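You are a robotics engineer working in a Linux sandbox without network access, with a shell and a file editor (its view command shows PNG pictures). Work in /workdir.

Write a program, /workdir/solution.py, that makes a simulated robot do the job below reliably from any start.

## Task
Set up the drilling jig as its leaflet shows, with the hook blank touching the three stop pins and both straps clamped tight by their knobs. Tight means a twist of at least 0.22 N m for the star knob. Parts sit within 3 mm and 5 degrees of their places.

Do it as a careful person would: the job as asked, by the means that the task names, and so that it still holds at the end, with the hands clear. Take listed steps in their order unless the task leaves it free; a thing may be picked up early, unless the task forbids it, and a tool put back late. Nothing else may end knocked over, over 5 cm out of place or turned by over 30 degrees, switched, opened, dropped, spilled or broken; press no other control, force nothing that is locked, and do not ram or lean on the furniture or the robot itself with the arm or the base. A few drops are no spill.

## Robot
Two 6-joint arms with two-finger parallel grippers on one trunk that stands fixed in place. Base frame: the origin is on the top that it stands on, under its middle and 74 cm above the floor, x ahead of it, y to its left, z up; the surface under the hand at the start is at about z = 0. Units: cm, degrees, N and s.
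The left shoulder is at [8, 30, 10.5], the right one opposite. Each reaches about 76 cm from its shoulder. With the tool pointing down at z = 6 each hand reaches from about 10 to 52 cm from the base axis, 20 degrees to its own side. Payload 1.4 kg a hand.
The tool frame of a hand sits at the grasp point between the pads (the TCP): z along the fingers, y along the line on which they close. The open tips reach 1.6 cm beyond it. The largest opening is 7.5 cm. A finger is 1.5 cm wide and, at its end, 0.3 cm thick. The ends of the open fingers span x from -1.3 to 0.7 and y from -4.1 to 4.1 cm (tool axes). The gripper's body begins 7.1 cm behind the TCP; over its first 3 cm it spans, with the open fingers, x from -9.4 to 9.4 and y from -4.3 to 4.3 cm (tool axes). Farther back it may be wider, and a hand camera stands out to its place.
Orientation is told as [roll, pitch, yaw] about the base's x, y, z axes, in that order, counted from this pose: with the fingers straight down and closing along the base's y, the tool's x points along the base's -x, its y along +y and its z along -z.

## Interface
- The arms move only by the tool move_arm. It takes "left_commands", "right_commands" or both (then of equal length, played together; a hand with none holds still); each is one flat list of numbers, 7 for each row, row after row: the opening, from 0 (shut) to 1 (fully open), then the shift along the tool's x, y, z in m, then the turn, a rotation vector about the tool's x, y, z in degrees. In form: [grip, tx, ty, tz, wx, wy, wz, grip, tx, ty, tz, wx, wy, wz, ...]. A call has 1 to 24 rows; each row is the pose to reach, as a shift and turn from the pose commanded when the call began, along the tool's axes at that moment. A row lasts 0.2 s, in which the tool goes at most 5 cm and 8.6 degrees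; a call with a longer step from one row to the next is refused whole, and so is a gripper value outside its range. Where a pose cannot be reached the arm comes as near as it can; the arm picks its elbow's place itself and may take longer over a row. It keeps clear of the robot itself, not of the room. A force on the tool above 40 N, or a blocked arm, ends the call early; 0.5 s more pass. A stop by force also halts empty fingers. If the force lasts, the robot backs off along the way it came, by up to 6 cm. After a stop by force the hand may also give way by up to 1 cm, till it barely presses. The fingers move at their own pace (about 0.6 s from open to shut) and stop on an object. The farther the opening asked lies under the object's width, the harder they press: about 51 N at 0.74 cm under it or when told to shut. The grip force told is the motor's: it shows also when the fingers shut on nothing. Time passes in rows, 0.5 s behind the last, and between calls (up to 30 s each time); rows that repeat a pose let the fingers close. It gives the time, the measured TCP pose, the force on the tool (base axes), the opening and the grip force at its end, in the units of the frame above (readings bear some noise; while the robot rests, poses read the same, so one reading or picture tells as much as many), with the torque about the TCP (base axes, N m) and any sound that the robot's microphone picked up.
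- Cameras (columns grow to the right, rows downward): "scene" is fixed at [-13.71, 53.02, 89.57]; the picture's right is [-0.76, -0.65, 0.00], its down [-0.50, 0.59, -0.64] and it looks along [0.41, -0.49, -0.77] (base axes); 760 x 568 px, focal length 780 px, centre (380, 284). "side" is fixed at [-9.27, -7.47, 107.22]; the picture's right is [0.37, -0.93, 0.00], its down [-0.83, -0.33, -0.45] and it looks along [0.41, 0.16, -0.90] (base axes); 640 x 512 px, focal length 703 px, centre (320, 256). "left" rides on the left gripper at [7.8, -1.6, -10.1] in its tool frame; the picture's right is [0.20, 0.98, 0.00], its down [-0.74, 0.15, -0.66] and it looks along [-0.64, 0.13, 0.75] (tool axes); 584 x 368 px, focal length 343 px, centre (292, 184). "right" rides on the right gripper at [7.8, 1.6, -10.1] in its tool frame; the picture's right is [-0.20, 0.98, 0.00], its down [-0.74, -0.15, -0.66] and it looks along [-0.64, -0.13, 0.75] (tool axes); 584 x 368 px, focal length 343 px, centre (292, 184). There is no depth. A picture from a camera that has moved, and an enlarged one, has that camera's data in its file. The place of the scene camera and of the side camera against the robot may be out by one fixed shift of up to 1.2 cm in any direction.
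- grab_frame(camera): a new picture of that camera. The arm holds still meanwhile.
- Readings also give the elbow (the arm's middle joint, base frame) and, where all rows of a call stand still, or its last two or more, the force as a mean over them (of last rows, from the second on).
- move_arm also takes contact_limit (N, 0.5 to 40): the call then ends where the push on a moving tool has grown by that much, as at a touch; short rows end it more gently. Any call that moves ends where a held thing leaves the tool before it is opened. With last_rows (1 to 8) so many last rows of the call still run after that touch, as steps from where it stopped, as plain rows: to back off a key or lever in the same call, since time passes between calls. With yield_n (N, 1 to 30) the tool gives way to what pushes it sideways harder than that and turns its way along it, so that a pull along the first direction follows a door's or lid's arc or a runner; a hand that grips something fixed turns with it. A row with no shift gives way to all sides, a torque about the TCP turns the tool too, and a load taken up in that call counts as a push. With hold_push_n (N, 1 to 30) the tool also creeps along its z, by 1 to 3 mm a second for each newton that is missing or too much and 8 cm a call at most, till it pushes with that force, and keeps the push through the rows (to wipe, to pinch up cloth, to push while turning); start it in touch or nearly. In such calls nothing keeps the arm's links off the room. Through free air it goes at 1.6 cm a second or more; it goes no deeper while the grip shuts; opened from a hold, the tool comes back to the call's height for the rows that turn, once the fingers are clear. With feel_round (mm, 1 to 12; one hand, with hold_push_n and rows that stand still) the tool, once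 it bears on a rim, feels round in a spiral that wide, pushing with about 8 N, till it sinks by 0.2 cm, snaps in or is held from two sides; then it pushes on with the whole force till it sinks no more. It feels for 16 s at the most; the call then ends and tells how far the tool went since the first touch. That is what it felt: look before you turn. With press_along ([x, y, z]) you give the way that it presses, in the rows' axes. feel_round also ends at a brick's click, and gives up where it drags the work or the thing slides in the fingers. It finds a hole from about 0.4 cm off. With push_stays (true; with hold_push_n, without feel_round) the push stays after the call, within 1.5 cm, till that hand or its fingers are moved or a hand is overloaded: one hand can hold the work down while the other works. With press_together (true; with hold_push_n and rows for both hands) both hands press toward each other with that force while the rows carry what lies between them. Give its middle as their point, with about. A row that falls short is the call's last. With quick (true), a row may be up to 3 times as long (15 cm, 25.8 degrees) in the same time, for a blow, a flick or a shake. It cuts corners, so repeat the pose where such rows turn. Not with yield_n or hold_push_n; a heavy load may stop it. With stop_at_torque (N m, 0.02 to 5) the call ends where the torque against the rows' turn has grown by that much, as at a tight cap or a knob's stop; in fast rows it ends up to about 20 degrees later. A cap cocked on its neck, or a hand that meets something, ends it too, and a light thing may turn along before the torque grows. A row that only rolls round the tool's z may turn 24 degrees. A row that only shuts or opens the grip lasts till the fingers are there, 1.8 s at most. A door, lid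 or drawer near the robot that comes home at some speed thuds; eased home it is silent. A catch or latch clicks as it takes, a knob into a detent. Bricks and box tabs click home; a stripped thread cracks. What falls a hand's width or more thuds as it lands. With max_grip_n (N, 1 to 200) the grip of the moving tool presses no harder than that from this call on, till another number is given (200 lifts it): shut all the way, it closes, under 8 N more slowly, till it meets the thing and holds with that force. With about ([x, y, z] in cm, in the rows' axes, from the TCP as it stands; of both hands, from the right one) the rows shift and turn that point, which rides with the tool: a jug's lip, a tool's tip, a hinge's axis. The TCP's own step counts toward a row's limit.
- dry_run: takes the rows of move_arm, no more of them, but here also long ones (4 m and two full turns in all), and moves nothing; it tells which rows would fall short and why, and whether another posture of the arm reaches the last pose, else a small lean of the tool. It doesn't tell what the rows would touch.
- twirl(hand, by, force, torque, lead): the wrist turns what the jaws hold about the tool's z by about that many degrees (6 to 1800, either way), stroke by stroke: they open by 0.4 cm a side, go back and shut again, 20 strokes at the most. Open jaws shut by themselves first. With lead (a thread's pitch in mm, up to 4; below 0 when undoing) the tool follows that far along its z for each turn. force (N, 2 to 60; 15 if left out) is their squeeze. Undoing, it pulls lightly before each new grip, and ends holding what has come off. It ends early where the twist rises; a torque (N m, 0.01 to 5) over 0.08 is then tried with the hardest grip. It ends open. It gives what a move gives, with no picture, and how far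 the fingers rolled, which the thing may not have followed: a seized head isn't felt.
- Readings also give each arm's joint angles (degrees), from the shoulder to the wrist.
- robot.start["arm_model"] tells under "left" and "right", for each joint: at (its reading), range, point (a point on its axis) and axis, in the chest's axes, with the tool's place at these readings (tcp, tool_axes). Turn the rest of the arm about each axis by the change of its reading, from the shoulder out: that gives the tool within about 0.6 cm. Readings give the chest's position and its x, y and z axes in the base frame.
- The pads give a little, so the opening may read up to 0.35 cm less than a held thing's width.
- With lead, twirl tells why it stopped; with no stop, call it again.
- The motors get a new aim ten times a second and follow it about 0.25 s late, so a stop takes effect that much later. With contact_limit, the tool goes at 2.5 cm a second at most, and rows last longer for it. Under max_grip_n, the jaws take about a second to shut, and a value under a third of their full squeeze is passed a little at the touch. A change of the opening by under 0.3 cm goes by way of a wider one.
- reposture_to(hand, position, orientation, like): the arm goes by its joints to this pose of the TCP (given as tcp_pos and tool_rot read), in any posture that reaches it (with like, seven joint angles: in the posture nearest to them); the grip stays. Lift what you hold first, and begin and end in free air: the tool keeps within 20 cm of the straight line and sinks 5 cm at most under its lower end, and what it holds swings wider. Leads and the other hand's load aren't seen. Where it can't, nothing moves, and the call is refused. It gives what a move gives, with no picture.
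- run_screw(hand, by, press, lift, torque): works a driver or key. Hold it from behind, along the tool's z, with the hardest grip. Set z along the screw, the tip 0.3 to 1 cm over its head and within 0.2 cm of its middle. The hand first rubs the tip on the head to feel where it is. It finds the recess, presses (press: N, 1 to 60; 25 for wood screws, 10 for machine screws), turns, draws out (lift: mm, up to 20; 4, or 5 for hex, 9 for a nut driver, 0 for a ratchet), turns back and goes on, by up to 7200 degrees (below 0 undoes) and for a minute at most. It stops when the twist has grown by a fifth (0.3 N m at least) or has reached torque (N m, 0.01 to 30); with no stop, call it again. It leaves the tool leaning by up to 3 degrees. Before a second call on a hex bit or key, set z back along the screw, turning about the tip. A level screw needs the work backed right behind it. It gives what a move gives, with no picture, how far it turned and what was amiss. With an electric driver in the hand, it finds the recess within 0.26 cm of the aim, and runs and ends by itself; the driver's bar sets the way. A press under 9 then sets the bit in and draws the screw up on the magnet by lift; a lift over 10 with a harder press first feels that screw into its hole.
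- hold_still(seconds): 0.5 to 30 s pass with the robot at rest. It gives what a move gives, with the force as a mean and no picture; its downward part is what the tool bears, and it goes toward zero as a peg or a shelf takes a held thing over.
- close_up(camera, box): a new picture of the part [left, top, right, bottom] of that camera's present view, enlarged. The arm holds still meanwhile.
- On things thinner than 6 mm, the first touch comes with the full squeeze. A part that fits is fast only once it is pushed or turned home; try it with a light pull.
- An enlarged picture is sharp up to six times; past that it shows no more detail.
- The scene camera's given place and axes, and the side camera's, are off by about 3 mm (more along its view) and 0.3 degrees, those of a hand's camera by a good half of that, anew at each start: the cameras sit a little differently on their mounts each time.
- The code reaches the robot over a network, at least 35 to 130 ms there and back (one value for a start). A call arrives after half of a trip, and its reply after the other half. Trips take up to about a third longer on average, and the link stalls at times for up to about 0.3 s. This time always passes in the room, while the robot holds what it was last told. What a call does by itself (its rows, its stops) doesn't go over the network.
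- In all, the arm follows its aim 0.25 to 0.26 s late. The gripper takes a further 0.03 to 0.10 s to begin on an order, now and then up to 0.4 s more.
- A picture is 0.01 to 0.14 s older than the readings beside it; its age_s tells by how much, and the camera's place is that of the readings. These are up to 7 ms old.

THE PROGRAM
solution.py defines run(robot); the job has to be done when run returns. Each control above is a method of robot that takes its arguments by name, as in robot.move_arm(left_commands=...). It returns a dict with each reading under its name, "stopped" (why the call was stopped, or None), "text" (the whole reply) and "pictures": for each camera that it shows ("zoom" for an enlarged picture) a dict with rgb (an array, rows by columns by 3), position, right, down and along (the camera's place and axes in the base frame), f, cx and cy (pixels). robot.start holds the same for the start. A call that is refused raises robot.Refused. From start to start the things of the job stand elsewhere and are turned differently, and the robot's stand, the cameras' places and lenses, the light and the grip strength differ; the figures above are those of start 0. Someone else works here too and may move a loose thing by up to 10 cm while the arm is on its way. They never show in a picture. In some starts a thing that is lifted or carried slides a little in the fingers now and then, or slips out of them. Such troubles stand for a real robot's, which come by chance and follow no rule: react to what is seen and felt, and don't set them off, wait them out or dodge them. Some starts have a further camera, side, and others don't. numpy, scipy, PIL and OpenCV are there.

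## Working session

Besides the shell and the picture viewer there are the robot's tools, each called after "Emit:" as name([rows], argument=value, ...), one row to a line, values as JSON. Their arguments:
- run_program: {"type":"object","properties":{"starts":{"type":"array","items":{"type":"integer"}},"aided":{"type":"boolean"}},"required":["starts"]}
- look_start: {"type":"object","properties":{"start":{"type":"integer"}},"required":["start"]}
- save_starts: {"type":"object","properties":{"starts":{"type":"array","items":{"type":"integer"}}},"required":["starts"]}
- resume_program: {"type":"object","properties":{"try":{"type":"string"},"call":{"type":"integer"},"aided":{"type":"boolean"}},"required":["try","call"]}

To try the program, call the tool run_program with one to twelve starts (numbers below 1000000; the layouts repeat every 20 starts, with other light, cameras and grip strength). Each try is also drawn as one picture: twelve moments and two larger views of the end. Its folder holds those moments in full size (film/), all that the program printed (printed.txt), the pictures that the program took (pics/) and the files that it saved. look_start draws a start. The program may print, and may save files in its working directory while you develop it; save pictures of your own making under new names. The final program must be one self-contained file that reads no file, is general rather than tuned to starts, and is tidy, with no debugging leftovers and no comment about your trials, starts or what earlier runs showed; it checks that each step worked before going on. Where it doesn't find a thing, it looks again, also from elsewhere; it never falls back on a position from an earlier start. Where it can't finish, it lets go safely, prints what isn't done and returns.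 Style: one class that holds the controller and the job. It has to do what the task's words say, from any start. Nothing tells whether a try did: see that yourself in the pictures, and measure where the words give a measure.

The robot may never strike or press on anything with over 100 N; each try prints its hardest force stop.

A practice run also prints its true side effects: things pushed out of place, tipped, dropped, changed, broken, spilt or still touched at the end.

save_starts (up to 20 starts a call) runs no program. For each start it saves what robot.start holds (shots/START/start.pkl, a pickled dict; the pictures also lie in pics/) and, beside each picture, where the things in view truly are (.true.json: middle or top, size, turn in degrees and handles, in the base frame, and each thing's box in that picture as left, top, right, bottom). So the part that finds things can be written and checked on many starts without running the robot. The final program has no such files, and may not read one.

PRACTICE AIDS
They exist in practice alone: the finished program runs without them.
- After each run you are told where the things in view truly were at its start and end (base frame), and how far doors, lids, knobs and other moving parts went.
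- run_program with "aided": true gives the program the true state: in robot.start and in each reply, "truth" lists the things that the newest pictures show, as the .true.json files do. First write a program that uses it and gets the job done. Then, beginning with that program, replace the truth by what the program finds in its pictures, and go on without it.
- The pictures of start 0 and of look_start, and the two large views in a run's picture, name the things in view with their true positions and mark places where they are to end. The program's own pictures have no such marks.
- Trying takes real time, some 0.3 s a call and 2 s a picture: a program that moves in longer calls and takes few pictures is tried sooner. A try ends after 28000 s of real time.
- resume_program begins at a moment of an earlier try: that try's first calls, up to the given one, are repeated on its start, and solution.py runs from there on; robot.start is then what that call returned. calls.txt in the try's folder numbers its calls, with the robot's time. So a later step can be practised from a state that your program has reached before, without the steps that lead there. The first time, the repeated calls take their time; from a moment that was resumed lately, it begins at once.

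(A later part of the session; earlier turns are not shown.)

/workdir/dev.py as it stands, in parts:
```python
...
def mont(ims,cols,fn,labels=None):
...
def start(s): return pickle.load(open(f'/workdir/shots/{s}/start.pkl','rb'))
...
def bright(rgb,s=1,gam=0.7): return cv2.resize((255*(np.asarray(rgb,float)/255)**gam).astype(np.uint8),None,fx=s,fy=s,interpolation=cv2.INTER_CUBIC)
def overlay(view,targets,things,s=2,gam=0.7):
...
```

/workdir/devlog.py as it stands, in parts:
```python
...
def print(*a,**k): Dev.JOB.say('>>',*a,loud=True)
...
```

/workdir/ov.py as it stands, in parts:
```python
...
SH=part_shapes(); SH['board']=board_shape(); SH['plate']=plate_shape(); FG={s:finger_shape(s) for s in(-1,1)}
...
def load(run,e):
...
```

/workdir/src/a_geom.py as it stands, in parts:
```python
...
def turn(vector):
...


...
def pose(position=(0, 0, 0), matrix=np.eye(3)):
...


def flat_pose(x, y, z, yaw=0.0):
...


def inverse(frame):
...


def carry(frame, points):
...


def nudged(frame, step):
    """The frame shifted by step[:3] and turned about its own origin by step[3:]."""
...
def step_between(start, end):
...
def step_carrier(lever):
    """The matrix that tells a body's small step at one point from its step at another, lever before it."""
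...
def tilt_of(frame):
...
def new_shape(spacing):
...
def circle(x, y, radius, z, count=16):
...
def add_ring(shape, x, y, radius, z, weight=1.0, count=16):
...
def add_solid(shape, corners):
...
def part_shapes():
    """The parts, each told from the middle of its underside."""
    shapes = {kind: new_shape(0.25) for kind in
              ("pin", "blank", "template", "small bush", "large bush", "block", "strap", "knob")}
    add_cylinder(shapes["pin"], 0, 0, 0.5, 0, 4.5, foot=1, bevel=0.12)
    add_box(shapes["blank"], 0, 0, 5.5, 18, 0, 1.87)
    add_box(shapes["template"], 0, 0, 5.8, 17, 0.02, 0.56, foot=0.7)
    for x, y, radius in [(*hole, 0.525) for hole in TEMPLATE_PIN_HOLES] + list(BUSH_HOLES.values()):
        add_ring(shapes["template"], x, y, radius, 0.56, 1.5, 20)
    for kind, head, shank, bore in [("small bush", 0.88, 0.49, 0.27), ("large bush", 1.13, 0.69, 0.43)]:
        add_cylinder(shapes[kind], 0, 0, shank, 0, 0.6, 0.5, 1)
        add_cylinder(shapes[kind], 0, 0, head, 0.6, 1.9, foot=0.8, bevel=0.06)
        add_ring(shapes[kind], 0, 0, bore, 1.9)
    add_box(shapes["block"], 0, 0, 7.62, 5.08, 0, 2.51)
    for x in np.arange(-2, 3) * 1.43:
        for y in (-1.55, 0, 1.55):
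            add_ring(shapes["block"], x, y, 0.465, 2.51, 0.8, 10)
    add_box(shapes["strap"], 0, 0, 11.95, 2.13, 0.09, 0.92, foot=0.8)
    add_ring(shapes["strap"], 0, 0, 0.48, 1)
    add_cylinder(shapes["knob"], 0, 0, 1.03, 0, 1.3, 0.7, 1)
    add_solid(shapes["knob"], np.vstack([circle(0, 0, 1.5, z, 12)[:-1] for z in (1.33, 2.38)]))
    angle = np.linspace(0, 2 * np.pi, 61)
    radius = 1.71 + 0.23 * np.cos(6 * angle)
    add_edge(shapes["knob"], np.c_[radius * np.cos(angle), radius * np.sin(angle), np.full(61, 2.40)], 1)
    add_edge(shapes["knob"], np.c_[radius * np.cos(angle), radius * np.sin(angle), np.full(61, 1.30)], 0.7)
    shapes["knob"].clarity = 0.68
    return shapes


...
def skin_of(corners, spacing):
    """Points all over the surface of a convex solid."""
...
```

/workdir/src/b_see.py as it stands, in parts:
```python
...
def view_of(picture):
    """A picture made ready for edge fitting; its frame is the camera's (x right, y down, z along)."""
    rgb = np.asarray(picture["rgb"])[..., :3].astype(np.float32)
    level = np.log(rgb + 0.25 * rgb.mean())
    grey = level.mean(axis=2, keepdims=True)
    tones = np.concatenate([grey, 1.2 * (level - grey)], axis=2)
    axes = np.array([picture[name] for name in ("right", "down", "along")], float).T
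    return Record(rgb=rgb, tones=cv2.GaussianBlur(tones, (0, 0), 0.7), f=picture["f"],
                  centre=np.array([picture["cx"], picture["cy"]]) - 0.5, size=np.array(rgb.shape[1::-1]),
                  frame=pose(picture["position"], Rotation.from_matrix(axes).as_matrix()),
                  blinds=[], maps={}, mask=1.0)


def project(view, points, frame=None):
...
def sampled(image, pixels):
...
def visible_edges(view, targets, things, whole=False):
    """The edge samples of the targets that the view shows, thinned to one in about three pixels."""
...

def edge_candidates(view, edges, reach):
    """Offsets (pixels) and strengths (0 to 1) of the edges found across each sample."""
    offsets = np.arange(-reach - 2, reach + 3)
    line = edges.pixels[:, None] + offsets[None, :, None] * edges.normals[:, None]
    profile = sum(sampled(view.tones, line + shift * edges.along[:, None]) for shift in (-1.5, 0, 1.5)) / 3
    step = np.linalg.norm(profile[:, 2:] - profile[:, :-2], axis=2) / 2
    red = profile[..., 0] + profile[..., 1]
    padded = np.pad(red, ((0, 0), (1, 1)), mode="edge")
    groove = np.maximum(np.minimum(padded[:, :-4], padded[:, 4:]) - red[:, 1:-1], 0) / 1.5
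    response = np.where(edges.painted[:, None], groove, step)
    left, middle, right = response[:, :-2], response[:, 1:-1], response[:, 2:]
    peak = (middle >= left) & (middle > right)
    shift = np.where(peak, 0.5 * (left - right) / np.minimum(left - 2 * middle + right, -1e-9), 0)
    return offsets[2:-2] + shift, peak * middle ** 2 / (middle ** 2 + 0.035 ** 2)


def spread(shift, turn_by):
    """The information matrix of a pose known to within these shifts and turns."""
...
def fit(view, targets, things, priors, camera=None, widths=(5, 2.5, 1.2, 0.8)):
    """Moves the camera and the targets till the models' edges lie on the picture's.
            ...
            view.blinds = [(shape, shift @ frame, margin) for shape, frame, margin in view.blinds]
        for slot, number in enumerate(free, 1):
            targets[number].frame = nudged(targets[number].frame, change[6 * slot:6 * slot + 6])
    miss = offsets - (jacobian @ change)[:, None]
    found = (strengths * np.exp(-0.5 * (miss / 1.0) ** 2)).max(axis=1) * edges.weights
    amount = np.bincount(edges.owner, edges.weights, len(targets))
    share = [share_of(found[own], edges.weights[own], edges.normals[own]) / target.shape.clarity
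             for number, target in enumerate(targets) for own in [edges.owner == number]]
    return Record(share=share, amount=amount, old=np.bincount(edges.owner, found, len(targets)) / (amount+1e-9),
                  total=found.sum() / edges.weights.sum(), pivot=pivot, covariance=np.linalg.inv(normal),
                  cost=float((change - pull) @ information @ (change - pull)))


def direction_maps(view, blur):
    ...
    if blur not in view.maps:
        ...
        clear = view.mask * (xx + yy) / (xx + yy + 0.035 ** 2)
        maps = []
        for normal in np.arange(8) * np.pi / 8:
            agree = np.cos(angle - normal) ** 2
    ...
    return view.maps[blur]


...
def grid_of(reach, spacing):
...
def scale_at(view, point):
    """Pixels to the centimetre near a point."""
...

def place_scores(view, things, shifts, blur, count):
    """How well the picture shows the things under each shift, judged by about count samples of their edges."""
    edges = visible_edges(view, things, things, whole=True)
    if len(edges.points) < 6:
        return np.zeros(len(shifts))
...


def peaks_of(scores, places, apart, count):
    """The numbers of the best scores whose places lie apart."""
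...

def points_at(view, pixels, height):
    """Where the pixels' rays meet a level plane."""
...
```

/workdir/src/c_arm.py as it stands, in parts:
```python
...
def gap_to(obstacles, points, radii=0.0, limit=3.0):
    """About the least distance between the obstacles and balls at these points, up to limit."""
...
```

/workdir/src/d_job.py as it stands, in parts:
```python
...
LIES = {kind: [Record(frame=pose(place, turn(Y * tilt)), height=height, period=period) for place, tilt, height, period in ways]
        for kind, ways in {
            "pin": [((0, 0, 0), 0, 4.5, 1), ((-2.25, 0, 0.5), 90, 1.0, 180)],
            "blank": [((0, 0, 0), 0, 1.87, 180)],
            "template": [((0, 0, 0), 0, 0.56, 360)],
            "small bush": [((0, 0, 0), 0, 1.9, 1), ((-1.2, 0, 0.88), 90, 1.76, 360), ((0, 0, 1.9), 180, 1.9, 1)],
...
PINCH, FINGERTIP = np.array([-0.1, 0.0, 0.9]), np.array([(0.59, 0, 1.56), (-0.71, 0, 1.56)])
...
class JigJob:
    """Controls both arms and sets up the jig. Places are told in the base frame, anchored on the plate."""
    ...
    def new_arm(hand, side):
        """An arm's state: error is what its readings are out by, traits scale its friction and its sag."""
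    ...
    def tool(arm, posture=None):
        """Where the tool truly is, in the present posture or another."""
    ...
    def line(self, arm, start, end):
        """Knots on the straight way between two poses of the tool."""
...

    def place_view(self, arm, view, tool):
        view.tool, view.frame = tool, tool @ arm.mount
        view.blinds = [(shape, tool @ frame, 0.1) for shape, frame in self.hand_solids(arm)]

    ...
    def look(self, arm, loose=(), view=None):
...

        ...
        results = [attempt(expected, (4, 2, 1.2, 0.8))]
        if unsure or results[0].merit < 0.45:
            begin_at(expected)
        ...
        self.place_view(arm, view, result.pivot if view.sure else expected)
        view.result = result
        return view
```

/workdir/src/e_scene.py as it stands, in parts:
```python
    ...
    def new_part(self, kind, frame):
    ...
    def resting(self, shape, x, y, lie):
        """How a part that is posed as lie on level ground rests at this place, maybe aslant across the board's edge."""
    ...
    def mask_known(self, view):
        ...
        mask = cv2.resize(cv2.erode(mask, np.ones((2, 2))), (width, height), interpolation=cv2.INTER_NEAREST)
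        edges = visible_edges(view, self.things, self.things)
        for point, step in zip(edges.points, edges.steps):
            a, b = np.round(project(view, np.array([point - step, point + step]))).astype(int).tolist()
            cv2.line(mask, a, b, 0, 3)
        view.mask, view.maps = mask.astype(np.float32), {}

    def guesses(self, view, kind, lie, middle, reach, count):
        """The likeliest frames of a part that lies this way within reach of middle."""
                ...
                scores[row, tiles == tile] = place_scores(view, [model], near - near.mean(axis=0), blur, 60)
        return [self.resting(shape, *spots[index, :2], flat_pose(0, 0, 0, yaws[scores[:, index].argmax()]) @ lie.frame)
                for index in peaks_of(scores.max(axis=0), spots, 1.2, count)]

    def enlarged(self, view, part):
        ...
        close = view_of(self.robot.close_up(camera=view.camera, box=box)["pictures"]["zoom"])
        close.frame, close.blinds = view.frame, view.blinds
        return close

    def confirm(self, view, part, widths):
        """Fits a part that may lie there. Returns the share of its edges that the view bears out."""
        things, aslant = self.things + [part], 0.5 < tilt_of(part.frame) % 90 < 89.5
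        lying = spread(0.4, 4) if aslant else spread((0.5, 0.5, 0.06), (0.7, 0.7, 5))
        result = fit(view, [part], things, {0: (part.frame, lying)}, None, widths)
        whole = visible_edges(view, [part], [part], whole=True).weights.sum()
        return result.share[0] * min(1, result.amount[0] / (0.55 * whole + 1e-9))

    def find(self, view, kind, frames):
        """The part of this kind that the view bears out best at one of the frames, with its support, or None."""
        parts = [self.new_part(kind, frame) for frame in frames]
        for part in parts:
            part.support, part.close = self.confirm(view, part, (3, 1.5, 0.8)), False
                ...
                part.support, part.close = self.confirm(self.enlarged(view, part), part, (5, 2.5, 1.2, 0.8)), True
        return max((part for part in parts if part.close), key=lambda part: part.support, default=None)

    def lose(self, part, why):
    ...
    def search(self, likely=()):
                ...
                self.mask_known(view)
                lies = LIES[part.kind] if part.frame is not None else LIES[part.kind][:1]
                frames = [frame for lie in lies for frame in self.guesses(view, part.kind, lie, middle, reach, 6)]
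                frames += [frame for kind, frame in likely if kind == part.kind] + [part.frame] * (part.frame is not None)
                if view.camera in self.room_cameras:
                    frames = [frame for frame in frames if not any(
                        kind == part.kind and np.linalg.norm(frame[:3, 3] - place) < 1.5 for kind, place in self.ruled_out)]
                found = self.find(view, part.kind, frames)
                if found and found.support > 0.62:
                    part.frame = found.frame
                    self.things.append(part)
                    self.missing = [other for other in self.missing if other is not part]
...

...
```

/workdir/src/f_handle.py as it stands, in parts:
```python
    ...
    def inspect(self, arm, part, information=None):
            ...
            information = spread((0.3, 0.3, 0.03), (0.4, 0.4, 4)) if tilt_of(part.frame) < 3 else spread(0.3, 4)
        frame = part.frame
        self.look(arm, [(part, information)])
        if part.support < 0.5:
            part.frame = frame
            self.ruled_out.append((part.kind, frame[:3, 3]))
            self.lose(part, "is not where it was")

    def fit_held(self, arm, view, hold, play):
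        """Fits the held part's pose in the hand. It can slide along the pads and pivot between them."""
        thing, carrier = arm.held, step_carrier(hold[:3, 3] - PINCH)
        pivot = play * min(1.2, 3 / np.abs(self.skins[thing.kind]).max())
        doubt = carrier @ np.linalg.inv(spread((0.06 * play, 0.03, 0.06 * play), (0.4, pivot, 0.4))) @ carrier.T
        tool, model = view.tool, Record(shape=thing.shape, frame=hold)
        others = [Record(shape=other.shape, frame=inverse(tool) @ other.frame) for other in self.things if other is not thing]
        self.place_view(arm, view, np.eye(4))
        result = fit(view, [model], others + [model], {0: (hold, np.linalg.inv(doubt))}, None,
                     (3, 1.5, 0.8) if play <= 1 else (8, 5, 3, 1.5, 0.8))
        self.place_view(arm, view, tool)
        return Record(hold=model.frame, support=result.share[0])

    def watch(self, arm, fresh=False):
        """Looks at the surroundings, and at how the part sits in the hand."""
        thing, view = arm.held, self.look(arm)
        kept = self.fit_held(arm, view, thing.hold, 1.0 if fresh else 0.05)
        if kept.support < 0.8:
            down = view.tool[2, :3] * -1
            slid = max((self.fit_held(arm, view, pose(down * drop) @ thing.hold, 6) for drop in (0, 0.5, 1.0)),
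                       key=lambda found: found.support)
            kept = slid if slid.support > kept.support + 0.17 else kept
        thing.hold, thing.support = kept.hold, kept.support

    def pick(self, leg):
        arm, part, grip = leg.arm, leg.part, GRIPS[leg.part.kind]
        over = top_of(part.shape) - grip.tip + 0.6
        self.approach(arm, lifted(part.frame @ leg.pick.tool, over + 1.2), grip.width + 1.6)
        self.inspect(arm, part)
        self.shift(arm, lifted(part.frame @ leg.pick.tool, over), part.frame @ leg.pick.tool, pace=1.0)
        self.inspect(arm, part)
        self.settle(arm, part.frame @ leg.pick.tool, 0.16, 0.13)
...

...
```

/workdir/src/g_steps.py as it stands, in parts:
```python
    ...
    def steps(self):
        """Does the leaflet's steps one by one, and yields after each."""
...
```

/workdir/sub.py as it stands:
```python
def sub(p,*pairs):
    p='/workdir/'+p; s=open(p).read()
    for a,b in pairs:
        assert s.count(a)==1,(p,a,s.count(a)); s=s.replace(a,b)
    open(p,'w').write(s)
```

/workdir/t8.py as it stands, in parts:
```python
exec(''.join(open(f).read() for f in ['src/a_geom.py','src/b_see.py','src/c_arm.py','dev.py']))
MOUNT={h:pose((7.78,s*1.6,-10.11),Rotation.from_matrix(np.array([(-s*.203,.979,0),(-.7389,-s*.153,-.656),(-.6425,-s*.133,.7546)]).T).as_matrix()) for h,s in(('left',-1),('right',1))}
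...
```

```bash
cd /workdir; grep -n "confirm pin" runs/010_start1/trace.txt | cut -c1-120 | head -8; cat ovz.py; python3 - <<'E'
import sys; sys.argv=['x']
exec(open('/workdir/ov.py').read().split("if __name__")[0])
ims=[]
for s,n in((1,16),(3,19),(0,16),(4,28),(1,18),(1,19)):
    run=f'010_start{s}'; L=pickle.load(open(f'runs/{run}/log.pkl','rb')); e=[e for e in L if e['pic']==n][-1]; v,T=load(run,e)
    P=[t for t in T if t.kind=='pin']; p=T[-1] if e['tag']=='confirm' else min(P,key=lambda t:np.linalg.norm(t.frame[:3,3]-e['tool'][:3,3]))
    c=project(v,carry(p.frame,Z*2.5)[None])[0]; h=70 if e['tag']!='confirm' else 150; k=280/h/2*1.0
    o=overlay(v,T,T,3); r=bright(v.rgb.astype(np.uint8),3)
    x0,y0=[int(max(0,a-h)*3) for a in c]
    ims+= [cv2.resize(np.array(i)[y0:y0+6*h,x0:x0+6*h],(330,330)) for i in (r,o)]
mont(ims,4,'/workdir/tmp/a.png',list(range(12)))
E
```

```text
26:23|18|38s      confirm pin 0.68 (was 0.72) [25.41 43.56 1.20] tilt 0 true[25.36 43.50] y-90 t0 z1.2
27:24|19|38s      confirm pin 0.69 (was 0.72) [25.41 43.56 1.20] tilt 0 true[25.36 43.50] y-90 t0 z1.2
28:25|20|38s      confirm pin 0.69 (was 0.69) [41.37 33.88 1.70] tilt 90 true[25.36 32.50] y-90 t0 z1.2
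# zoomed overlays round the held part: ovz.py RUN half n1 n2 ...
import sys
src=open('/workdir/ov.py').read(); exec(src[:src.index("if __name__")])
run=sys.argv[1]; half=int(sys.argv[2]); L=pickle.load(open(f'/workdir/runs/{run}/log.pkl','rb')); ims=[]; lab=[]
N=[int(a) for a in sys.argv[3:] if a.isdigit()]; sc=max(1,int(190/half))
for n in N:
    e=[e for e in L if e['pic']==n][-1]; v,T=load(run,e)
    H=[t for t,x in zip(T,e['things']) if x[2]]; p=H[0].frame[:3,3] if H else carry(e['tool'],(0,0,2))
    c=np.clip(project(v,p[None])[0].astype(int),half,v.size-half)
    for im in (bright(v.rgb,sc),overlay(v,T,T,sc)):
        ims.append(im[(c[1]-half)*sc:(c[1]+half)*sc,(c[0]-half)*sc:(c[0]+half)*sc]); lab.append(n)
mont(ims,4,'/workdir/tmp/a.png',lab)
```

View /workdir/tmp/a.png

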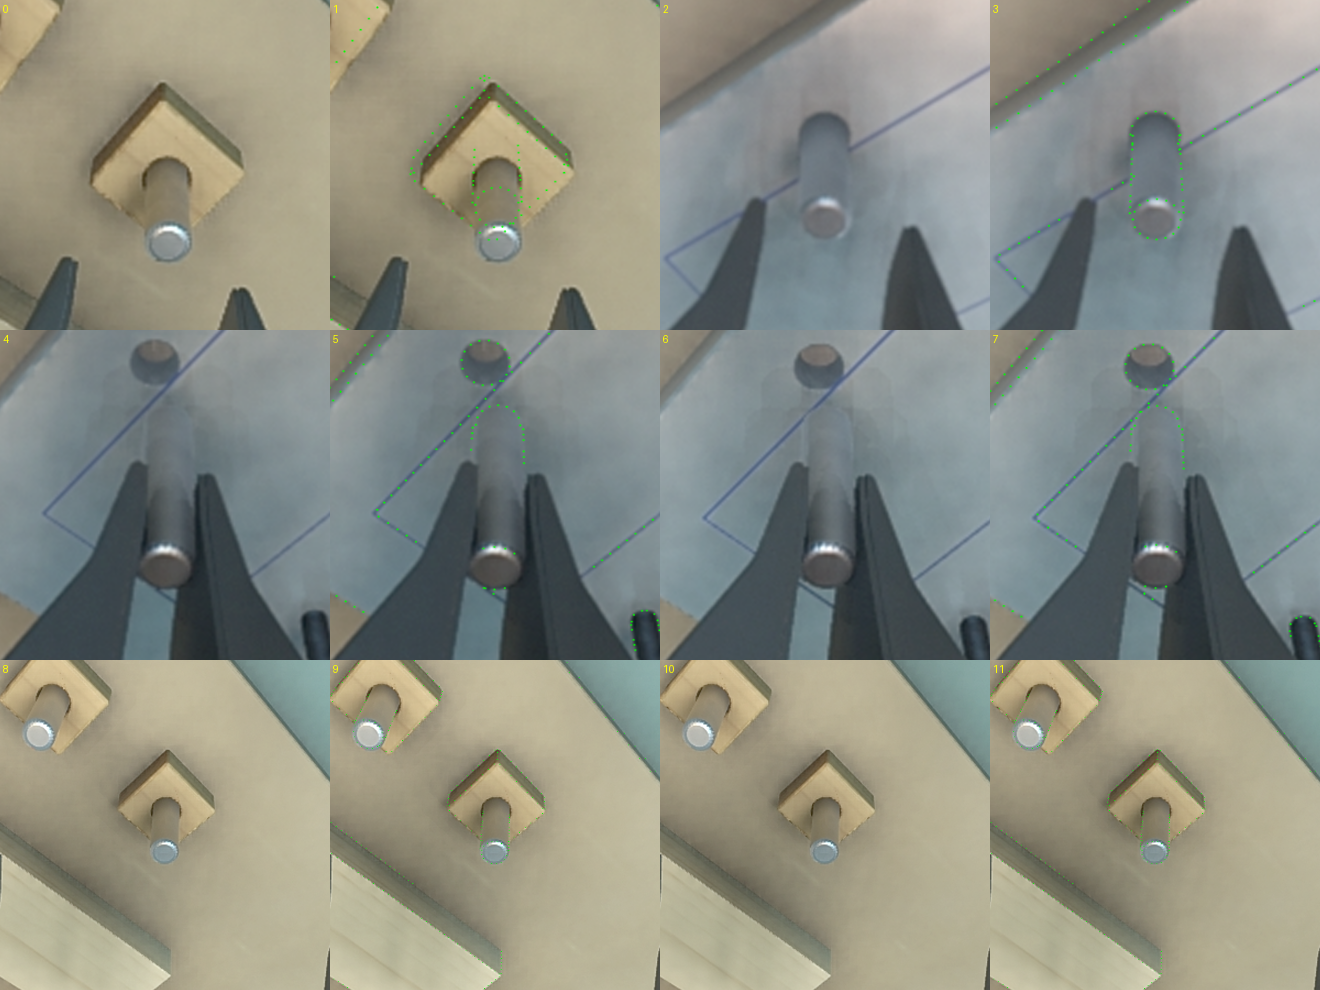

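```bash
cd /workdir; grep -B2 "pin is not where" runs/010_start1/trace.txt | cut -c1-200; cat > t15.py <<'E'
import sys; sys.argv=['x']
exec(open('ov.py').read().split("if __name__")[0])
def pin(side,rings):
    s=new_shape(.25); add_solid(s,np.vstack([circle(0,0,.44,z,12)[:-1] for z in(.06,4.44)])); s.rounds.append((0,0,.5,.12,4.38,side))
    for r,z,w in rings:
        add_ring(s,0,0,r,4.5-z,w); add_ring(s,0,0,r,z,w)
    return s
M={'old':SH['pin'],'a':pin(.6,[(.44,.04,1.5)]),'in':pin(.6,[(.38,0,1.5)]),'in36':pin(.6,[(.36,0,1.5)]),'in40':pin(.6,[(.40,0,1.5)]),'out':pin(.6,[(.5,.11,1.5)]),'both':pin(.6,[(.5,.11,1),(.38,0,1)])}
R={k:[] for k in M}
for s in (0,1,3,4,5):
    run=f'010_start{s}'; L=pickle.load(open(f'runs/{run}/log.pkl','rb'))
    for e in [e for e in L if e['tag']=='look'][2:20]:
        v,T=load(run,e)
        for p in T:
            if p.kind!='pin' or np.linalg.norm(p.frame[:3,3]-e['tool'][:3,3])>9: continue
            f=p.frame
            for k,sh in M.items():
                p.shape,p.frame=sh,f
                r=fit(v,[p],T,{0:(f,spread(.05,.7))},None,(1.5,.8)); R[k].append((r.share[0],*step_between(f,p.frame)[:3]))
            p.shape,p.frame=SH['pin'],f
for k in R: a=np.array(R[k]); print(k,len(a),np.percentile(a[:,0],[0,5,25,50,75]).round(2),a[:,1:].mean(0).round(3),a[:,1:].std(0).round(3))
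E
python3 t15.py
```

```text
17|15|34s    raised 1.5
18|16|34s    look l sure 0.65/508 c15 d [-0.15 -0.38 -0.06 -1.06 0.20 -0.19] pin 0.39/26 [-0.57 -0.29 -0.00 0.02 -0.09 -0.00] 0.1s
18|16|34s >> Trouble: the pin is not where it was.
old 89 [0.43 0.6  0.66 0.75 0.81] [-0.     0.001 -0.   ] [0.007 0.005 0.003]
a 89 [0.46 0.61 0.68 0.75 0.81] [-0.001  0.001  0.   ] [0.008 0.004 0.004]
in 89 [0.46 0.55 0.66 0.71 0.76] [ 0.006 -0.     0.008] [0.015 0.012 0.008]
in36 89 [0.47 0.58 0.69 0.72 0.75] [0.016 0.002 0.015] [0.006 0.01  0.004]
in40 89 [0.41 0.53 0.62 0.68 0.72] [-0.003  0.001  0.   ] [0.016 0.008 0.007]
out 89 [0.39 0.44 0.56 0.63 0.69] [0.013 0.    0.001] [0.008 0.01  0.008]
both 89 [0.42 0.48 0.59 0.65 0.7 ] [0.01  0.    0.003] [0.009 0.009 0.005]
```

```bash
cd /workdir; python3 - <<'E'
from sub import sub
sub('src/a_geom.py',('''    shapes["knob"].clarity = 0.68
''','''    shapes["pin"].clarity, shapes["knob"].clarity = 0.85, 0.68
'''))
sub('src/b_see.py',
(''' old=np.bincount(edges.owner, found, len(targets)) / (amount+1e-9),''',''),
('''                  blinds=[], maps={}, mask=1.0)''','''                  blinds=[], maps={}, mask=1.0, known=None)'''),
('''def edge_candidates(view, edges, reach):''','''def mark_known(view, things):
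    """Notes in the view the edges that these things account for, so that no other thing can claim them."""
    edges = visible_edges(view, things, things)
    view.known, view.maps = np.zeros((*view.size[::-1], 2), np.float32), {}
    ends = np.round(project(view, edges.points[:, None] + edges.steps[:, None] * [[-0.7], [0.7]])).astype(int)
    for (a, b), normal in zip(ends.tolist(), edges.normals.tolist()):
        cv2.line(view.known, a, b, normal, 2)


def edge_candidates(view, edges, reach):'''),
('''    return offsets[2:-2] + shift, peak * middle ** 2 / (middle ** 2 + 0.035 ** 2)
''','''    strengths = peak * middle ** 2 / (middle ** 2 + 0.035 ** 2)
    if view.known is not None:
        strengths *= 1 - 0.8 * (sampled(view.known, line[:, 2:-2]) * edges.normals[:, None]).sum(axis=2) ** 8
    return offsets[2:-2] + shift, strengths
'''),
('''        maps = []
''','''        if view.known is not None:
            clear *= 1 - (view.known[..., 0] * np.cos(angle) + view.known[..., 1] * np.sin(angle)) ** 8
        maps = []
'''),
('''def place_scores(view, things, shifts, blur, count):
    """How well the picture shows the things under each shift, judged by about count samples of their edges."""
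    edges = visible_edges(view, things, things, whole=True)
''','''def place_scores(view, things, shifts, blur, count, whole=True):
    """How well the picture shows the things under each shift, judged by about count samples of their edges."""
    edges = visible_edges(view, things, things, whole)
'''),
('''def points_at(view,''','''def fit_alone(view, shape, frame, others, information, widths=(3, 1.5, 0.8)):
    """Fits one shape, starting from frame, with the camera and the other things held still."""
    model = Record(shape=shape, frame=frame)
    result = fit(view, [model], others + [model], {0: (frame, information)}, None, widths)
    return Record(frame=model.frame, support=result.share[0], amount=result.amount[0])


def fit_near(view, shape, frames, shifts, others, information):
    """The best fit of a shape that lies as one of the frames does, under one of the shifts."""
    blur, starts = max(1.0, round(0.06 * scale_at(view, frames[0][:3, 3]), 1)), [(0.0, frames[0])]
    for frame in frames:
        scores = place_scores(view, [Record(shape=shape, frame=frame)], shifts, blur, 150, whole=False)
        starts += [(scores[index], pose(shifts[index]) @ frame) for index in peaks_of(scores, shifts, 0.35, 3)]
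    fits = [fit_alone(view, shape, frame, others, information) for _, frame in sorted(starts, key=lambda start: -start[0])[:5]]
    return max(fits, key=lambda found: found.support)


def points_at(view,'''))
sub('src/d_job.py',
('''        view.tool, view.frame = tool, tool @ arm.mount
''','''        view.tool, view.frame, view.known = tool, tool @ arm.mount, None
'''),
('''        if unsure or results[0].merit < 0.45:''','''        if unsure or results[0].merit < 0.7:'''),
('''        view.result = result
        return view''','''        view.result, view.maps = result, {}
        return view'''))
sub('src/e_scene.py',
('''        edges = visible_edges(view, self.things, self.things)
        for point, step in zip(edges.points, edges.steps):
            a, b = np.round(project(view, np.array([point - step, point + step]))).astype(int).tolist()
            cv2.line(mask, a, b, 0, 3)
        view.mask, view.maps = mask.astype(np.float32), {}
''','''        view.mask = mask.astype(np.float32)
        mark_known(view, self.things)
'''),
('''        close.frame, close.blinds = view.frame, view.blinds
''','''        close.frame, close.blinds = view.frame, view.blinds
        mark_known(close, self.things)
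'''),
('''        things, aslant = self.things + [part], 0.5 < tilt_of(part.frame) % 90 < 89.5
        lying = spread(0.4, 4) if aslant else spread((0.5, 0.5, 0.06), (0.7, 0.7, 5))
        result = fit(view, [part], things, {0: (part.frame, lying)}, None, widths)
        whole = visible_edges(view, [part], [part], whole=True).weights.sum()
        return result.share[0] * min(1, result.amount[0] / (0.55 * whole + 1e-9))
''','''        aslant = 0.5 < tilt_of(part.frame) % 90 < 89.5
        lying = spread(0.4, 4) if aslant else spread((0.5, 0.5, 0.06), (0.7, 0.7, 5))
        found = fit_alone(view, part.shape, part.frame, self.things, lying, widths)
        part.frame, whole = found.frame, visible_edges(view, [part], [part], whole=True).weights.sum()
        return found.support * min(1, found.amount / (0.55 * whole + 1e-9))
'''),
('''        """The part of this kind that the view bears out best at one of the frames, with its support, or None."""
        parts = [self.new_part(kind, frame) for frame in frames]
''','''        """The frame, of these or near one, at which the view bears out a part of this kind, or None."""
        doubts = 1 if view.camera in self.room_cameras else 2
        parts = [self.new_part(kind, frame) for frame in frames if doubts > sum(
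            other == kind and np.linalg.norm(frame[:3, 3] - place) < 1.5 for other, place in self.ruled_out)]
'''),
('''        return max((part for part in parts if part.close), key=lambda part: part.support, default=None)
''','''        best = max((part for part in parts if part.close), key=lambda part: part.support, default=None)
        return best.frame if best and best.support > 0.6 else None
'''),
('''        return [self.resting(shape, *spots[index, :2], flat_pose(0, 0, 0, yaws[scores[:, index].argmax()]) @ lie.frame)
                for index in peaks_of(scores.max(axis=0), spots, 1.2, count)]
''','''        frames = [self.resting(shape, *spots[index, :2], flat_pose(0, 0, 0, yaws[scores[:, index].argmax()]) @ lie.frame)
                  for index in peaks_of(scores.max(axis=0), spots, 1.2, count)]
        obstacles = self.obstacles()
        return [frame for frame in frames if gap_to(obstacles, carry(frame, self.skins[kind])) > -0.4]
'''),
('''                lies = LIES[part.kind] if part.frame is not None else LIES[part.kind][:1]
                frames = [frame for lie in lies for frame in self.guesses(view, part.kind, lie, middle, reach, 6)]
                frames += [frame for kind, frame in likely if kind == part.kind] + [part.frame] * (part.frame is not None)
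                if view.camera in self.room_cameras:
                    frames = [frame for frame in frames if not any(
                        kind == part.kind and np.linalg.norm(frame[:3, 3] - place) < 1.5 for kind, place in self.ruled_out)]
                found = self.find(view, part.kind, frames)
                if found and found.support > 0.62:
                    part.frame = found.frame
''','''                seen_before = part.frame is not None
                lies = LIES[part.kind] if seen_before else LIES[part.kind][:1]
                frames = [frame for lie in lies for frame in self.guesses(view, part.kind, lie, middle, reach, 6)]
                frames += [frame for kind, frame in likely if kind == part.kind] + [part.frame] * seen_before
                found = self.find(view, part.kind, frames)
                if found is not None:
                    part.frame = found
'''))
s=open('src/f_handle.py').read()
a=s.index('        frame = part.frame\n        self.look(arm, [(part, information)])'); b=s.index('    def pick(self')
s=s[:a]+'''        frame = part.frame
        view = self.look(arm, [(part, information)])
        if part.support < 0.8:
            others = [thing for thing in self.things if thing is not part]
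            mark_known(view, others)
            found = fit_near(view, part.shape, [frame], np.insert(grid_of(2.0, 0.1), 2, 0, axis=1), others, information)
            if found.support > max(part.support + 0.08, 0.55):
                part.frame = found.frame
                self.look(arm, [(part, information)], view)
        if part.support < 0.47:
            part.frame = frame
            self.ruled_out.append((part.kind, frame[:3, 3]))
            self.lose(part, "is not where it was")

    def play_of(self, part, play):
        """The information on a held part's pose, which can slide along the pads and pivot between them."""
        carrier, pivot = step_carrier(part.hold[:3, 3] - PINCH), min(1.2, 3 / np.abs(self.skins[part.kind]).max())
        sizes = spread(np.array([0.06, 0.02, 0.06]) * play + 0.002, np.array([0.4, pivot, 0.4]) * play + 0.05)
        return np.linalg.inv(carrier @ np.linalg.inv(sizes) @ carrier.T)

    def watch(self, arm, fresh=False):
        """Looks at the surroundings, and at how the part sits in the hand. Returns whether it has slid."""
        part, view = arm.held, self.look(arm)
        others = [Record(shape=thing.shape, frame=inverse(view.tool) @ thing.frame) for thing in self.things if thing is not part]
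        self.place_view(arm, view, np.eye(4), -0.03)
        mark_known(view, others)
        kept, slid = fit_alone(view, part.shape, part.hold, others, self.play_of(part, 1.0 if fresh else 0.05)), None
        if kept.support < 0.85:
            step = 22 / np.abs(self.skins[part.kind]).max()
            turns = [Y * step * count for count in (0, -1, 1, -2, 2)] + [X * 7, X * -7]
            holds = [pose(PINCH, turn(vector)) @ pose(-PINCH) @ part.hold for vector in turns]
            shifts = np.insert(grid_of(1.4, 0.07) + (0, 0.6), 1, 0, axis=1)
            slid = fit_near(view, part.shape, holds, shifts[abs(shifts[:, 0]) < 1], others, self.play_of(part, 3))
        best = slid if slid and slid.support > kept.support + 0.14 else kept
        part.hold, part.support = best.frame, best.support
        return best is slid

'''+s[b:]
open('src/f_handle.py','w').write(s)
sub('src/d_job.py',('''    def place_view(self, arm, view, tool):''','''    def place_view(self, arm, view, tool, margin=0.1):'''),
('''        view.blinds = [(shape, tool @ frame, 0.1) for shape''','''        view.blinds = [(shape, tool @ frame, margin) for shape'''))
E
cat > t16.py <<'E'
# replay held fits offline: hold before (previous entry) -> watch
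import sys; A=sys.argv[1:]; sys.argv=['x']
exec(open('ov.py').read().split("if __name__")[0])
import time
class J(JigJob):
    def __init__(s):
        s.shapes=SH; s.skins={k:np.vstack([skin_of(c,.7) for c in SH[k].corners]) for k in LIES}; s.fingers=FG
    def look(s,arm): return s.v
j=J(); rng=np.random.default_rng(0); R={}
for run in A:
    L=pickle.load(open(f'runs/{run}/log.pkl','rb'))
    for e in L:
        H=[i for i,t in enumerate(e['things']) if t[2]]
        if e['tag']!='look' or not H: continue
        v,T=load(run,e); p=T[H[0]]; h0=e['things'][H[0]][3]; arm=JigJob.new_arm(e['hand'],-1 if e['hand']=='left' else 1); arm.mount=e['mount']; arm.width=e['width']; arm.held=p; j.things=T
        out=[]
        for d in (np.zeros(6),np.r_[rng.normal()*.15,0,-rng.uniform(.15,1.3),0,rng.normal()*2,0]):
            v.tool=e['tool']; j.v=v; p.hold=nudged(h0,d); t0=time.time(); sl=j.watch(arm); st=step_between(h0,p.hold); out.append((p.support,np.linalg.norm(st[:3]),np.linalg.norm(st[3:])))
            if out[-1][1]>0.12: print(run,e['pic'],p.kind,'given',d[[0,2,4]].round(2),'slid' if sl else 'kept','%.2f'%p.support,st.round(2))
        R.setdefault(p.kind,[]).append(out)
for k in R: a=np.array(R[k]); print(k,len(a),'support',np.percentile(a[:,0,0],[0,10,50]).round(2),'err',np.percentile(a[:,1,1],[50,90]).round(3),np.percentile(a[:,1,2],[50,90]).round(2))
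E
python3 t16.py 010_start6 010_start4 010_start0 010_start5
```

```text
010_start6 17 pin given [ 0.02 -0.46  1.28] slid 0.90 [-0.08  0.03  0.19 -0.42  0.82  0.01]
010_start6 23 pin given [-0.19 -1.09  0.08] slid 0.93 [ 0.07 -0.01 -0.11 -0.52 -0.17  0.03]
010_start6 40 blank given [ 0.14 -0.59 -1.49] slid 0.81 [-0.13  0.01  0.03 -0.17  0.22 -0.08]
010_start6 58 small bush given [-0.1  -1.17  1.57] slid 0.74 [-0.15 -0.04  0.24 -0.18  0.26  0.12]
010_start6 72 block given [0. 0. 0.] slid 0.87 [ 1.34 -0.02 -0.27 -0.17 -0.26 -0.2 ]
010_start6 72 block given [-0.18 -1.16  1.31] slid 0.87 [ 1.34 -0.02 -0.26 -0.17 -0.29 -0.19]
010_start4 27 pin given [ 0.19 -1.22  3.38] slid 0.87 [ 0.06 -0.01 -0.12  0.37 -0.4  -0.  ]
010_start4 32 pin given [-0.11 -0.32  2.06] slid 0.74 [ 0.14 -0.04 -0.26  0.33 -0.87  0.01]
010_start4 37 pin given [-0.21 -1.07  1.98] slid 0.86 [ 0.11 -0.03 -0.21  0.34 -0.75  0.01]
010_start4 38 pin given [-0.02 -0.77  1.75] slid 0.82 [-0.06  0.01  0.16  0.47  0.85 -0.01]
010_start4 43 blank given [-0.34 -0.18 -1.16] slid 0.82 [-0.14  0.02  0.05 -0.54  0.29 -0.07]
010_start4 65 small bush given [ 0.11 -0.55  2.33] slid 0.69 [ 0.03 -0.16 -0.07  6.06 -0.59  0.29]
010_start4 66 small bush given [ 0.12 -0.8   0.15] slid 0.63 [-0.12 -0.03  0.13  0.06 -0.12 -0.06]
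010_start4 70 large bush given [-0.21 -1.17 -1.54] slid 0.75 [-0.07 -0.04  0.13 -0.18  0.32  0.06]
010_start4 80 block given [0. 0. 0.] slid 0.79 [-0.08  0.39  0.21 -9.94  0.55 -1.47]
010_start4 80 block given [ 0.16 -0.57  2.3 ] slid 0.79 [-0.09  0.39  0.22 -9.82  0.53 -1.44]
010_start4 81 block given [0. 0. 0.] slid 0.75 [-0.1   0.38  0.24 -8.66  0.54 -1.65]
010_start4 81 block given [-0.35 -1.13  0.68] slid 0.75 [-0.11  0.36  0.26 -8.46  0.48 -1.56]
010_start4 94 strap given [-0.02 -0.57  2.16] slid 0.81 [-0.24 -0.04  0.17  0.93  0.22  0.28]
010_start4 101 strap given [-0.36 -1.27 -0.6 ] slid 0.74 [ 0.08  0.01 -0.1   0.6   0.51 -0.2 ]
010_start4 105 knob given [-0.08 -0.46  3.63] slid 0.83 [-0.09 -0.04  0.12 -0.38  2.17 -0.78]
010_start4 118 knob given [ 0.09 -1.21 -2.95] slid 0.73 [ 0.09 -0.01 -0.12  0.24 -2.1  -1.13]
010_start4 124 knob given [0. 0. 0.] slid 0.87 [-0.18  0.05  0.25  0.59  2.49  0.04]
010_start4 124 knob given [-0.03 -1.2   1.04] slid 0.87 [-0.17  0.04  0.24  0.69  2.57  0.08]
010_start0 15 pin given [-0.07 -0.37  0.7 ] slid 0.83 [-0.07  0.02  0.18 -0.09  0.85 -0.01]
010_start0 20 pin given [ 0.16 -0.16 -0.57] slid 0.89 [ 0.07 -0.02 -0.12  0.28 -0.27 -0.01]
010_start0 21 pin given [ 0.25 -0.83 -1.17] slid 0.83 [ 0.12 -0.01 -0.2  -0.59 -0.54 -0.1 ]
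010_start0 26 pin given [-0.09 -0.84  1.46] slid 0.86 [ 0.08 -0.02 -0.13 -0.15 -0.35  0.01]
010_start0 34 blank given [-0.07 -0.6  -2.59] slid 0.86 [-0.13  0.02  0.05 -0.44  0.3  -0.06]
010_start0 54 small bush given [-0.03 -1.2  -0.01] slid 0.76 [-0.17 -0.04  0.25 -0.37  0.15 -0.02]
010_start0 61 large bush given [ 0.15 -0.73 -0.94] slid 0.75 [-0.11  0.04  0.15 -0.19 -0.57  0.02]
010_start0 85 strap given [ 0.03 -1.16  2.13] slid 0.85 [ 0.1  -0.   -0.08  1.06  0.14  0.02]
010_start0 95 knob given [-0.16 -0.62 -0.01] slid 0.87 [ 0.1   0.01 -0.08  0.41  0.9  -0.34]
010_start0 96 knob given [ 0.12 -1.13 -0.37] slid 0.92 [ 0.1   0.   -0.07  0.6   0.97 -0.51]
010_start0 111 knob given [-0.15 -0.73  0.07] slid 0.84 [-0.14  0.02  0.14  0.29 -0.66 -0.37]
010_start5 24 pin given [ 0.07 -0.49 -0.44] slid 0.94 [-0.09  0.01  0.18  0.43  0.52  0.04]
010_start5 25 pin given [-0.08 -0.26  0.23] slid 0.70 [ 0.17 -0.02 -0.09 -0.22  1.34  0.01]
010_start5 26 pin given [-0.16 -0.7  -1.28] slid 0.98 [-0.32  0.05  0.38 -0.09 -0.55  0.01]
010_start5 30 pin given [ 0.11 -0.82 -2.87] slid 0.96 [-0.14  0.02  0.32  0.47  1.43  0.  ]
010_start5 40 blank given [ 0.1  -1.09 -7.54] slid 0.65 [-1.31 -0.03 -0.08  1.17 -0.81  0.08]
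010_start5 60 small bush given [ 0.1  -0.93 -1.11] slid 0.73 [-0.11  0.03  0.1  -0.03 -1.54  0.03]
010_start5 64 large bush given [-0.17 -1.24  1.91] slid 0.83 [ 0.08 -0.01 -0.11  0.27  0.38 -0.03]
010_start5 94 strap given [ 0.22 -0.44 -0.73] slid 0.89 [ 0.19  0.01 -0.14  0.85 -0.    0.08]
010_start5 95 strap given [ 0.03 -0.82  1.99] slid 0.87 [ 0.2   0.01 -0.13  0.81 -0.01  0.04]
010_start5 101 knob given [ 0.02 -0.98 -1.53] slid 0.92 [-0.16 -0.02  0.15 -0.57 -0.97  0.16]
010_start5 118 knob given [-0.22 -1.11  0.25] slid 0.85 [ 0.14 -0.02 -0.1  -0.08  1.44  0.1 ]
pin 25 support [0.58 0.66 0.83] err [0.138 0.273] [0.54 0.95]
blank 9 support [0.59 0.64 0.8 ] err [0.099 0.382] [0.29 0.78]
template 8 support [0.74 0.75 0.83] err [0.013 0.052] [0.26 0.48]
small bush 9 support [0.55 0.6  0.7 ] err [0.15  0.288] [0.48 2.68]
large bush 9 support [0.64 0.66 0.71] err [0.066 0.157] [0.6  1.67]
block 22 support [0.59 0.7  0.79] err [0.014 0.417] [0.23 1.27]
strap 19 support [0.72 0.76 0.82] err [0.06  0.239] [0.86 1.05]
knob 28 support [0.69 0.74 0.81] err [0.095 0.182] [1.27 2.55]
```

```bash
cd /workdir; python3 - <<'E'
from sub import sub
sub('src/b_see.py',
('''def fit_alone(view, shape, frame, others, information, widths=(3, 1.5, 0.8)):
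    """Fits one shape, starting from frame, with the camera and the other things held still."""
    model = Record(shape=shape, frame=frame)
    result = fit(view, [model], others + [model], {0: (frame, information)}, None, widths)
''','''def fit_alone(view, shape, frame, others, prior, widths=(3, 1.5, 0.8)):
    """Fits one shape, starting from frame, with the camera and the other things held still."""
    model = Record(shape=shape, frame=frame)
    result = fit(view, [model], others + [model], {0: prior}, None, widths)
'''),
('''    fits = [fit_alone(view, shape, frame, others, information) for _, frame in sorted(starts, key=lambda start: -start[0])[:5]]
    return max(fits, key=lambda found: found.support)''','''    starts = [frame for _, frame in sorted(starts, key=lambda start: -start[0])[:5]]
    return max((fit_alone(view, shape, frame, others, (frame, information)) for frame in starts), key=lambda found: found.support)'''))
sub('src/e_scene.py',('part.frame, self.things, lying, widths)','part.frame, self.things, (part.frame, lying), widths)'))
s=open('src/f_handle.py').read()
a=s.index('    def play_of('); b=s.index('    def pick(self')
s=s[:a]+'''    def play_of(self, part, play, drop=np.zeros(3)):
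        """The information on a held part's pose, which can slide along the pads, mostly by drop, and pivot between them."""
        carrier, pivot = step_carrier(part.hold[:3, 3] - PINCH), min(1.2, 3 / np.abs(self.skins[part.kind]).max())
        doubt = np.linalg.inv(spread(np.array([0.06, 0.02, 0.06]) * play + 0.002, np.array([0.4, pivot, 0.4]) * play + 0.05))
        doubt[:3, :3] += np.outer(drop, drop)
        doubt[4, 4] += (drop @ drop) * (3 * pivot) ** 2
        return np.linalg.inv(carrier @ doubt @ carrier.T)

    def watch(self, arm, fresh=False):
        """Looks at the surroundings, and at how the part sits in the hand. Returns whether it has slid."""
        part, view = arm.held, self.look(arm)
        others = [Record(shape=thing.shape, frame=inverse(view.tool) @ thing.frame) for thing in self.things if thing is not part]
        down = -view.tool[2, :3] * (1, 0, 1)
        self.place_view(arm, view, np.eye(4), -0.03)
        mark_known(view, others)
        best = kept = fit_alone(view, part.shape, part.hold, others, (part.hold, self.play_of(part, 1.0 if fresh else 0.05)))
        if kept.support < 0.85:
            step = 22 / np.abs(self.skins[part.kind]).max()
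            turns = [Y * step * count for count in (0, -1, 1, -2, 2)] + [X * 7, X * -7]
            holds = [pose(PINCH, turn(vector)) @ pose(-PINCH) @ part.hold for vector in turns]
            shifts = np.insert(grid_of(1.4, 0.07) + (0, 0.6), 1, 0, axis=1)
            loose = fit_near(view, part.shape, holds, shifts[abs(shifts[:, 0]) < 1], others, self.play_of(part, 3))
            sunk = fit_alone(view, part.shape, loose.frame, others, (part.hold, self.play_of(part, 0.6, down)))
            best = max((kept, 0), (sunk, 0.13), (loose, 0.22), key=lambda pair: pair[0].support - pair[1])[0]
        part.hold, part.support = best.frame, best.support
        return best is not kept

'''+s[b:]
open('src/f_handle.py','w').write(s)
E
sed -i 's/for d in (np.zeros(6),np.r_\[rng.normal()\*.15,0,-rng.uniform(.15,1.3),0,rng.normal()\*2,0\]):/for d in (np.zeros(6),np.r_[e["tool"][2,:3]*(1,0,1)*rng.uniform(.15,1.3)+X*rng.normal()*.05,0,rng.normal()*2,0]):/' t16.py; python3 t16.py 010_start6 010_start4 010_start0 010_start5
```

```text
010_start6 22 pin given [ 0.04 -0.85 -1.41] slid 0.84 [ 0.08 -0.01 -0.15  0.04 -0.43 -0.  ]
010_start6 27 pin given [-0.01 -1.14 -2.49] slid 0.82 [ 0.06 -0.   -0.11 -0.02 -0.41  0.  ]
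010_start6 62 large bush given [-0.06 -0.56  3.03] slid 0.77 [-0.07 -0.01  0.13 -0.04  0.91  0.01]
010_start6 72 block given [0. 0. 0.] slid 0.87 [ 1.34 -0.02 -0.27 -0.17 -0.26 -0.2 ]
010_start6 72 block given [-0.1  -0.41  1.31] slid 0.87 [ 1.34 -0.02 -0.26 -0.17 -0.27 -0.19]
010_start4 27 pin given [-0.03 -0.99  3.38] slid 0.85 [-0.11  0.01  0.24 -0.02  1.22 -0.  ]
010_start4 28 pin given [ 0.08 -0.17 -0.87] kept 0.52 [ 0.08 -0.   -0.17 -0.   -0.86 -0.  ]
010_start4 37 pin given [ 0.02 -0.42  1.98] slid 0.83 [-0.04  0.    0.13 -0.02  0.73  0.  ]
010_start4 38 pin given [-0.06 -0.46  1.75] slid 0.81 [-0.08  0.01  0.19 -0.01  0.93 -0.  ]
010_start4 80 block given [0. 0. 0.] slid 0.79 [-0.08  0.39  0.21 -9.94  0.55 -1.47]
010_start4 80 block given [ 0.05 -0.85  2.8 ] slid 0.79 [-0.09  0.38  0.22 -9.79  0.55 -1.43]
010_start4 81 block given [0. 0. 0.] slid 0.75 [-0.1   0.38  0.24 -8.66  0.54 -1.65]
010_start4 81 block given [-0.12 -0.79  2.46] slid 0.75 [-0.11  0.37  0.25 -8.54  0.52 -1.59]
010_start0 15 pin given [-0.02 -0.8   2.78] slid 0.80 [-0.08  0.01  0.22 -0.04  1.15 -0.01]
010_start0 16 pin given [-0.02 -0.75 -3.89] slid 0.61 [-0.7   0.13  0.17 -1.34 -6.99  0.08]
010_start0 21 pin given [ 0.08 -1.04 -2.57] slid 0.85 [ 0.11 -0.02 -0.21 -0.6  -0.71 -0.06]
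010_start0 25 pin given [-0.02 -0.52  1.17] slid 0.85 [-0.03  0.01  0.13 -0.05  0.8  -0.  ]
010_start0 26 pin given [-0.03 -0.37 -3.21] slid 0.81 [ 0.1  -0.01 -0.17  0.1  -0.51 -0.  ]
010_start0 55 small bush given [ 0.15 -0.23 -0.15] kept 0.68 [ 0.16  0.   -0.23  0.   -0.16  0.  ]
010_start0 106 knob given [ 0.15 -1.09  2.08] slid 0.81 [ 0.11  0.01 -0.08  0.14  1.16  0.02]
010_start5 25 pin given [ 0.   -0.26 -2.14] kept 0.49 [ 0.    0.   -0.26 -0.   -2.14 -0.  ]
010_start5 26 pin given [-0.04 -0.7   1.46] slid 0.93 [-0.06  0.01  0.16 -0.05  0.73  0.  ]
010_start5 30 pin given [-0.07 -0.82  1.28] slid 0.90 [-0.08  0.01  0.18  0.01  0.9  -0.01]
010_start5 31 pin given [-0.06 -0.94  1.12] slid 0.77 [-0.04  0.    0.15  0.03  0.92 -0.  ]
010_start5 35 pin given [ 0.01 -0.82 -2.52] slid 0.90 [ 0.09 -0.   -0.19  0.04 -0.6  -0.  ]
010_start5 40 blank given [-0.19 -1.09  0.52] slid 0.68 [-1.56 -0.03 -0.04  1.05 -0.19  0.01]
pin 25 support [0.58 0.66 0.83] err [0.152 0.251] [0.73 1.2 ]
blank 9 support [0.59 0.64 0.8 ] err [0.031 0.361] [0.13 0.35]
template 8 support [0.74 0.75 0.83] err [0.003 0.037] [0.09 0.17]
small bush 9 support [0.55 0.6  0.7 ] err [0.048 0.118] [0.59 1.63]
large bush 9 support [0.64 0.66 0.71] err [0.054 0.096] [0.74 1.7 ]
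block 22 support [0.59 0.7  0.79] err [0.014 0.414] [0.14 1.12]
strap 19 support [0.72 0.76 0.82] err [0.044 0.073] [0.22 0.48]
knob 28 support [0.69 0.72 0.8 ] err [0.044 0.072] [0.67 3.13]
```

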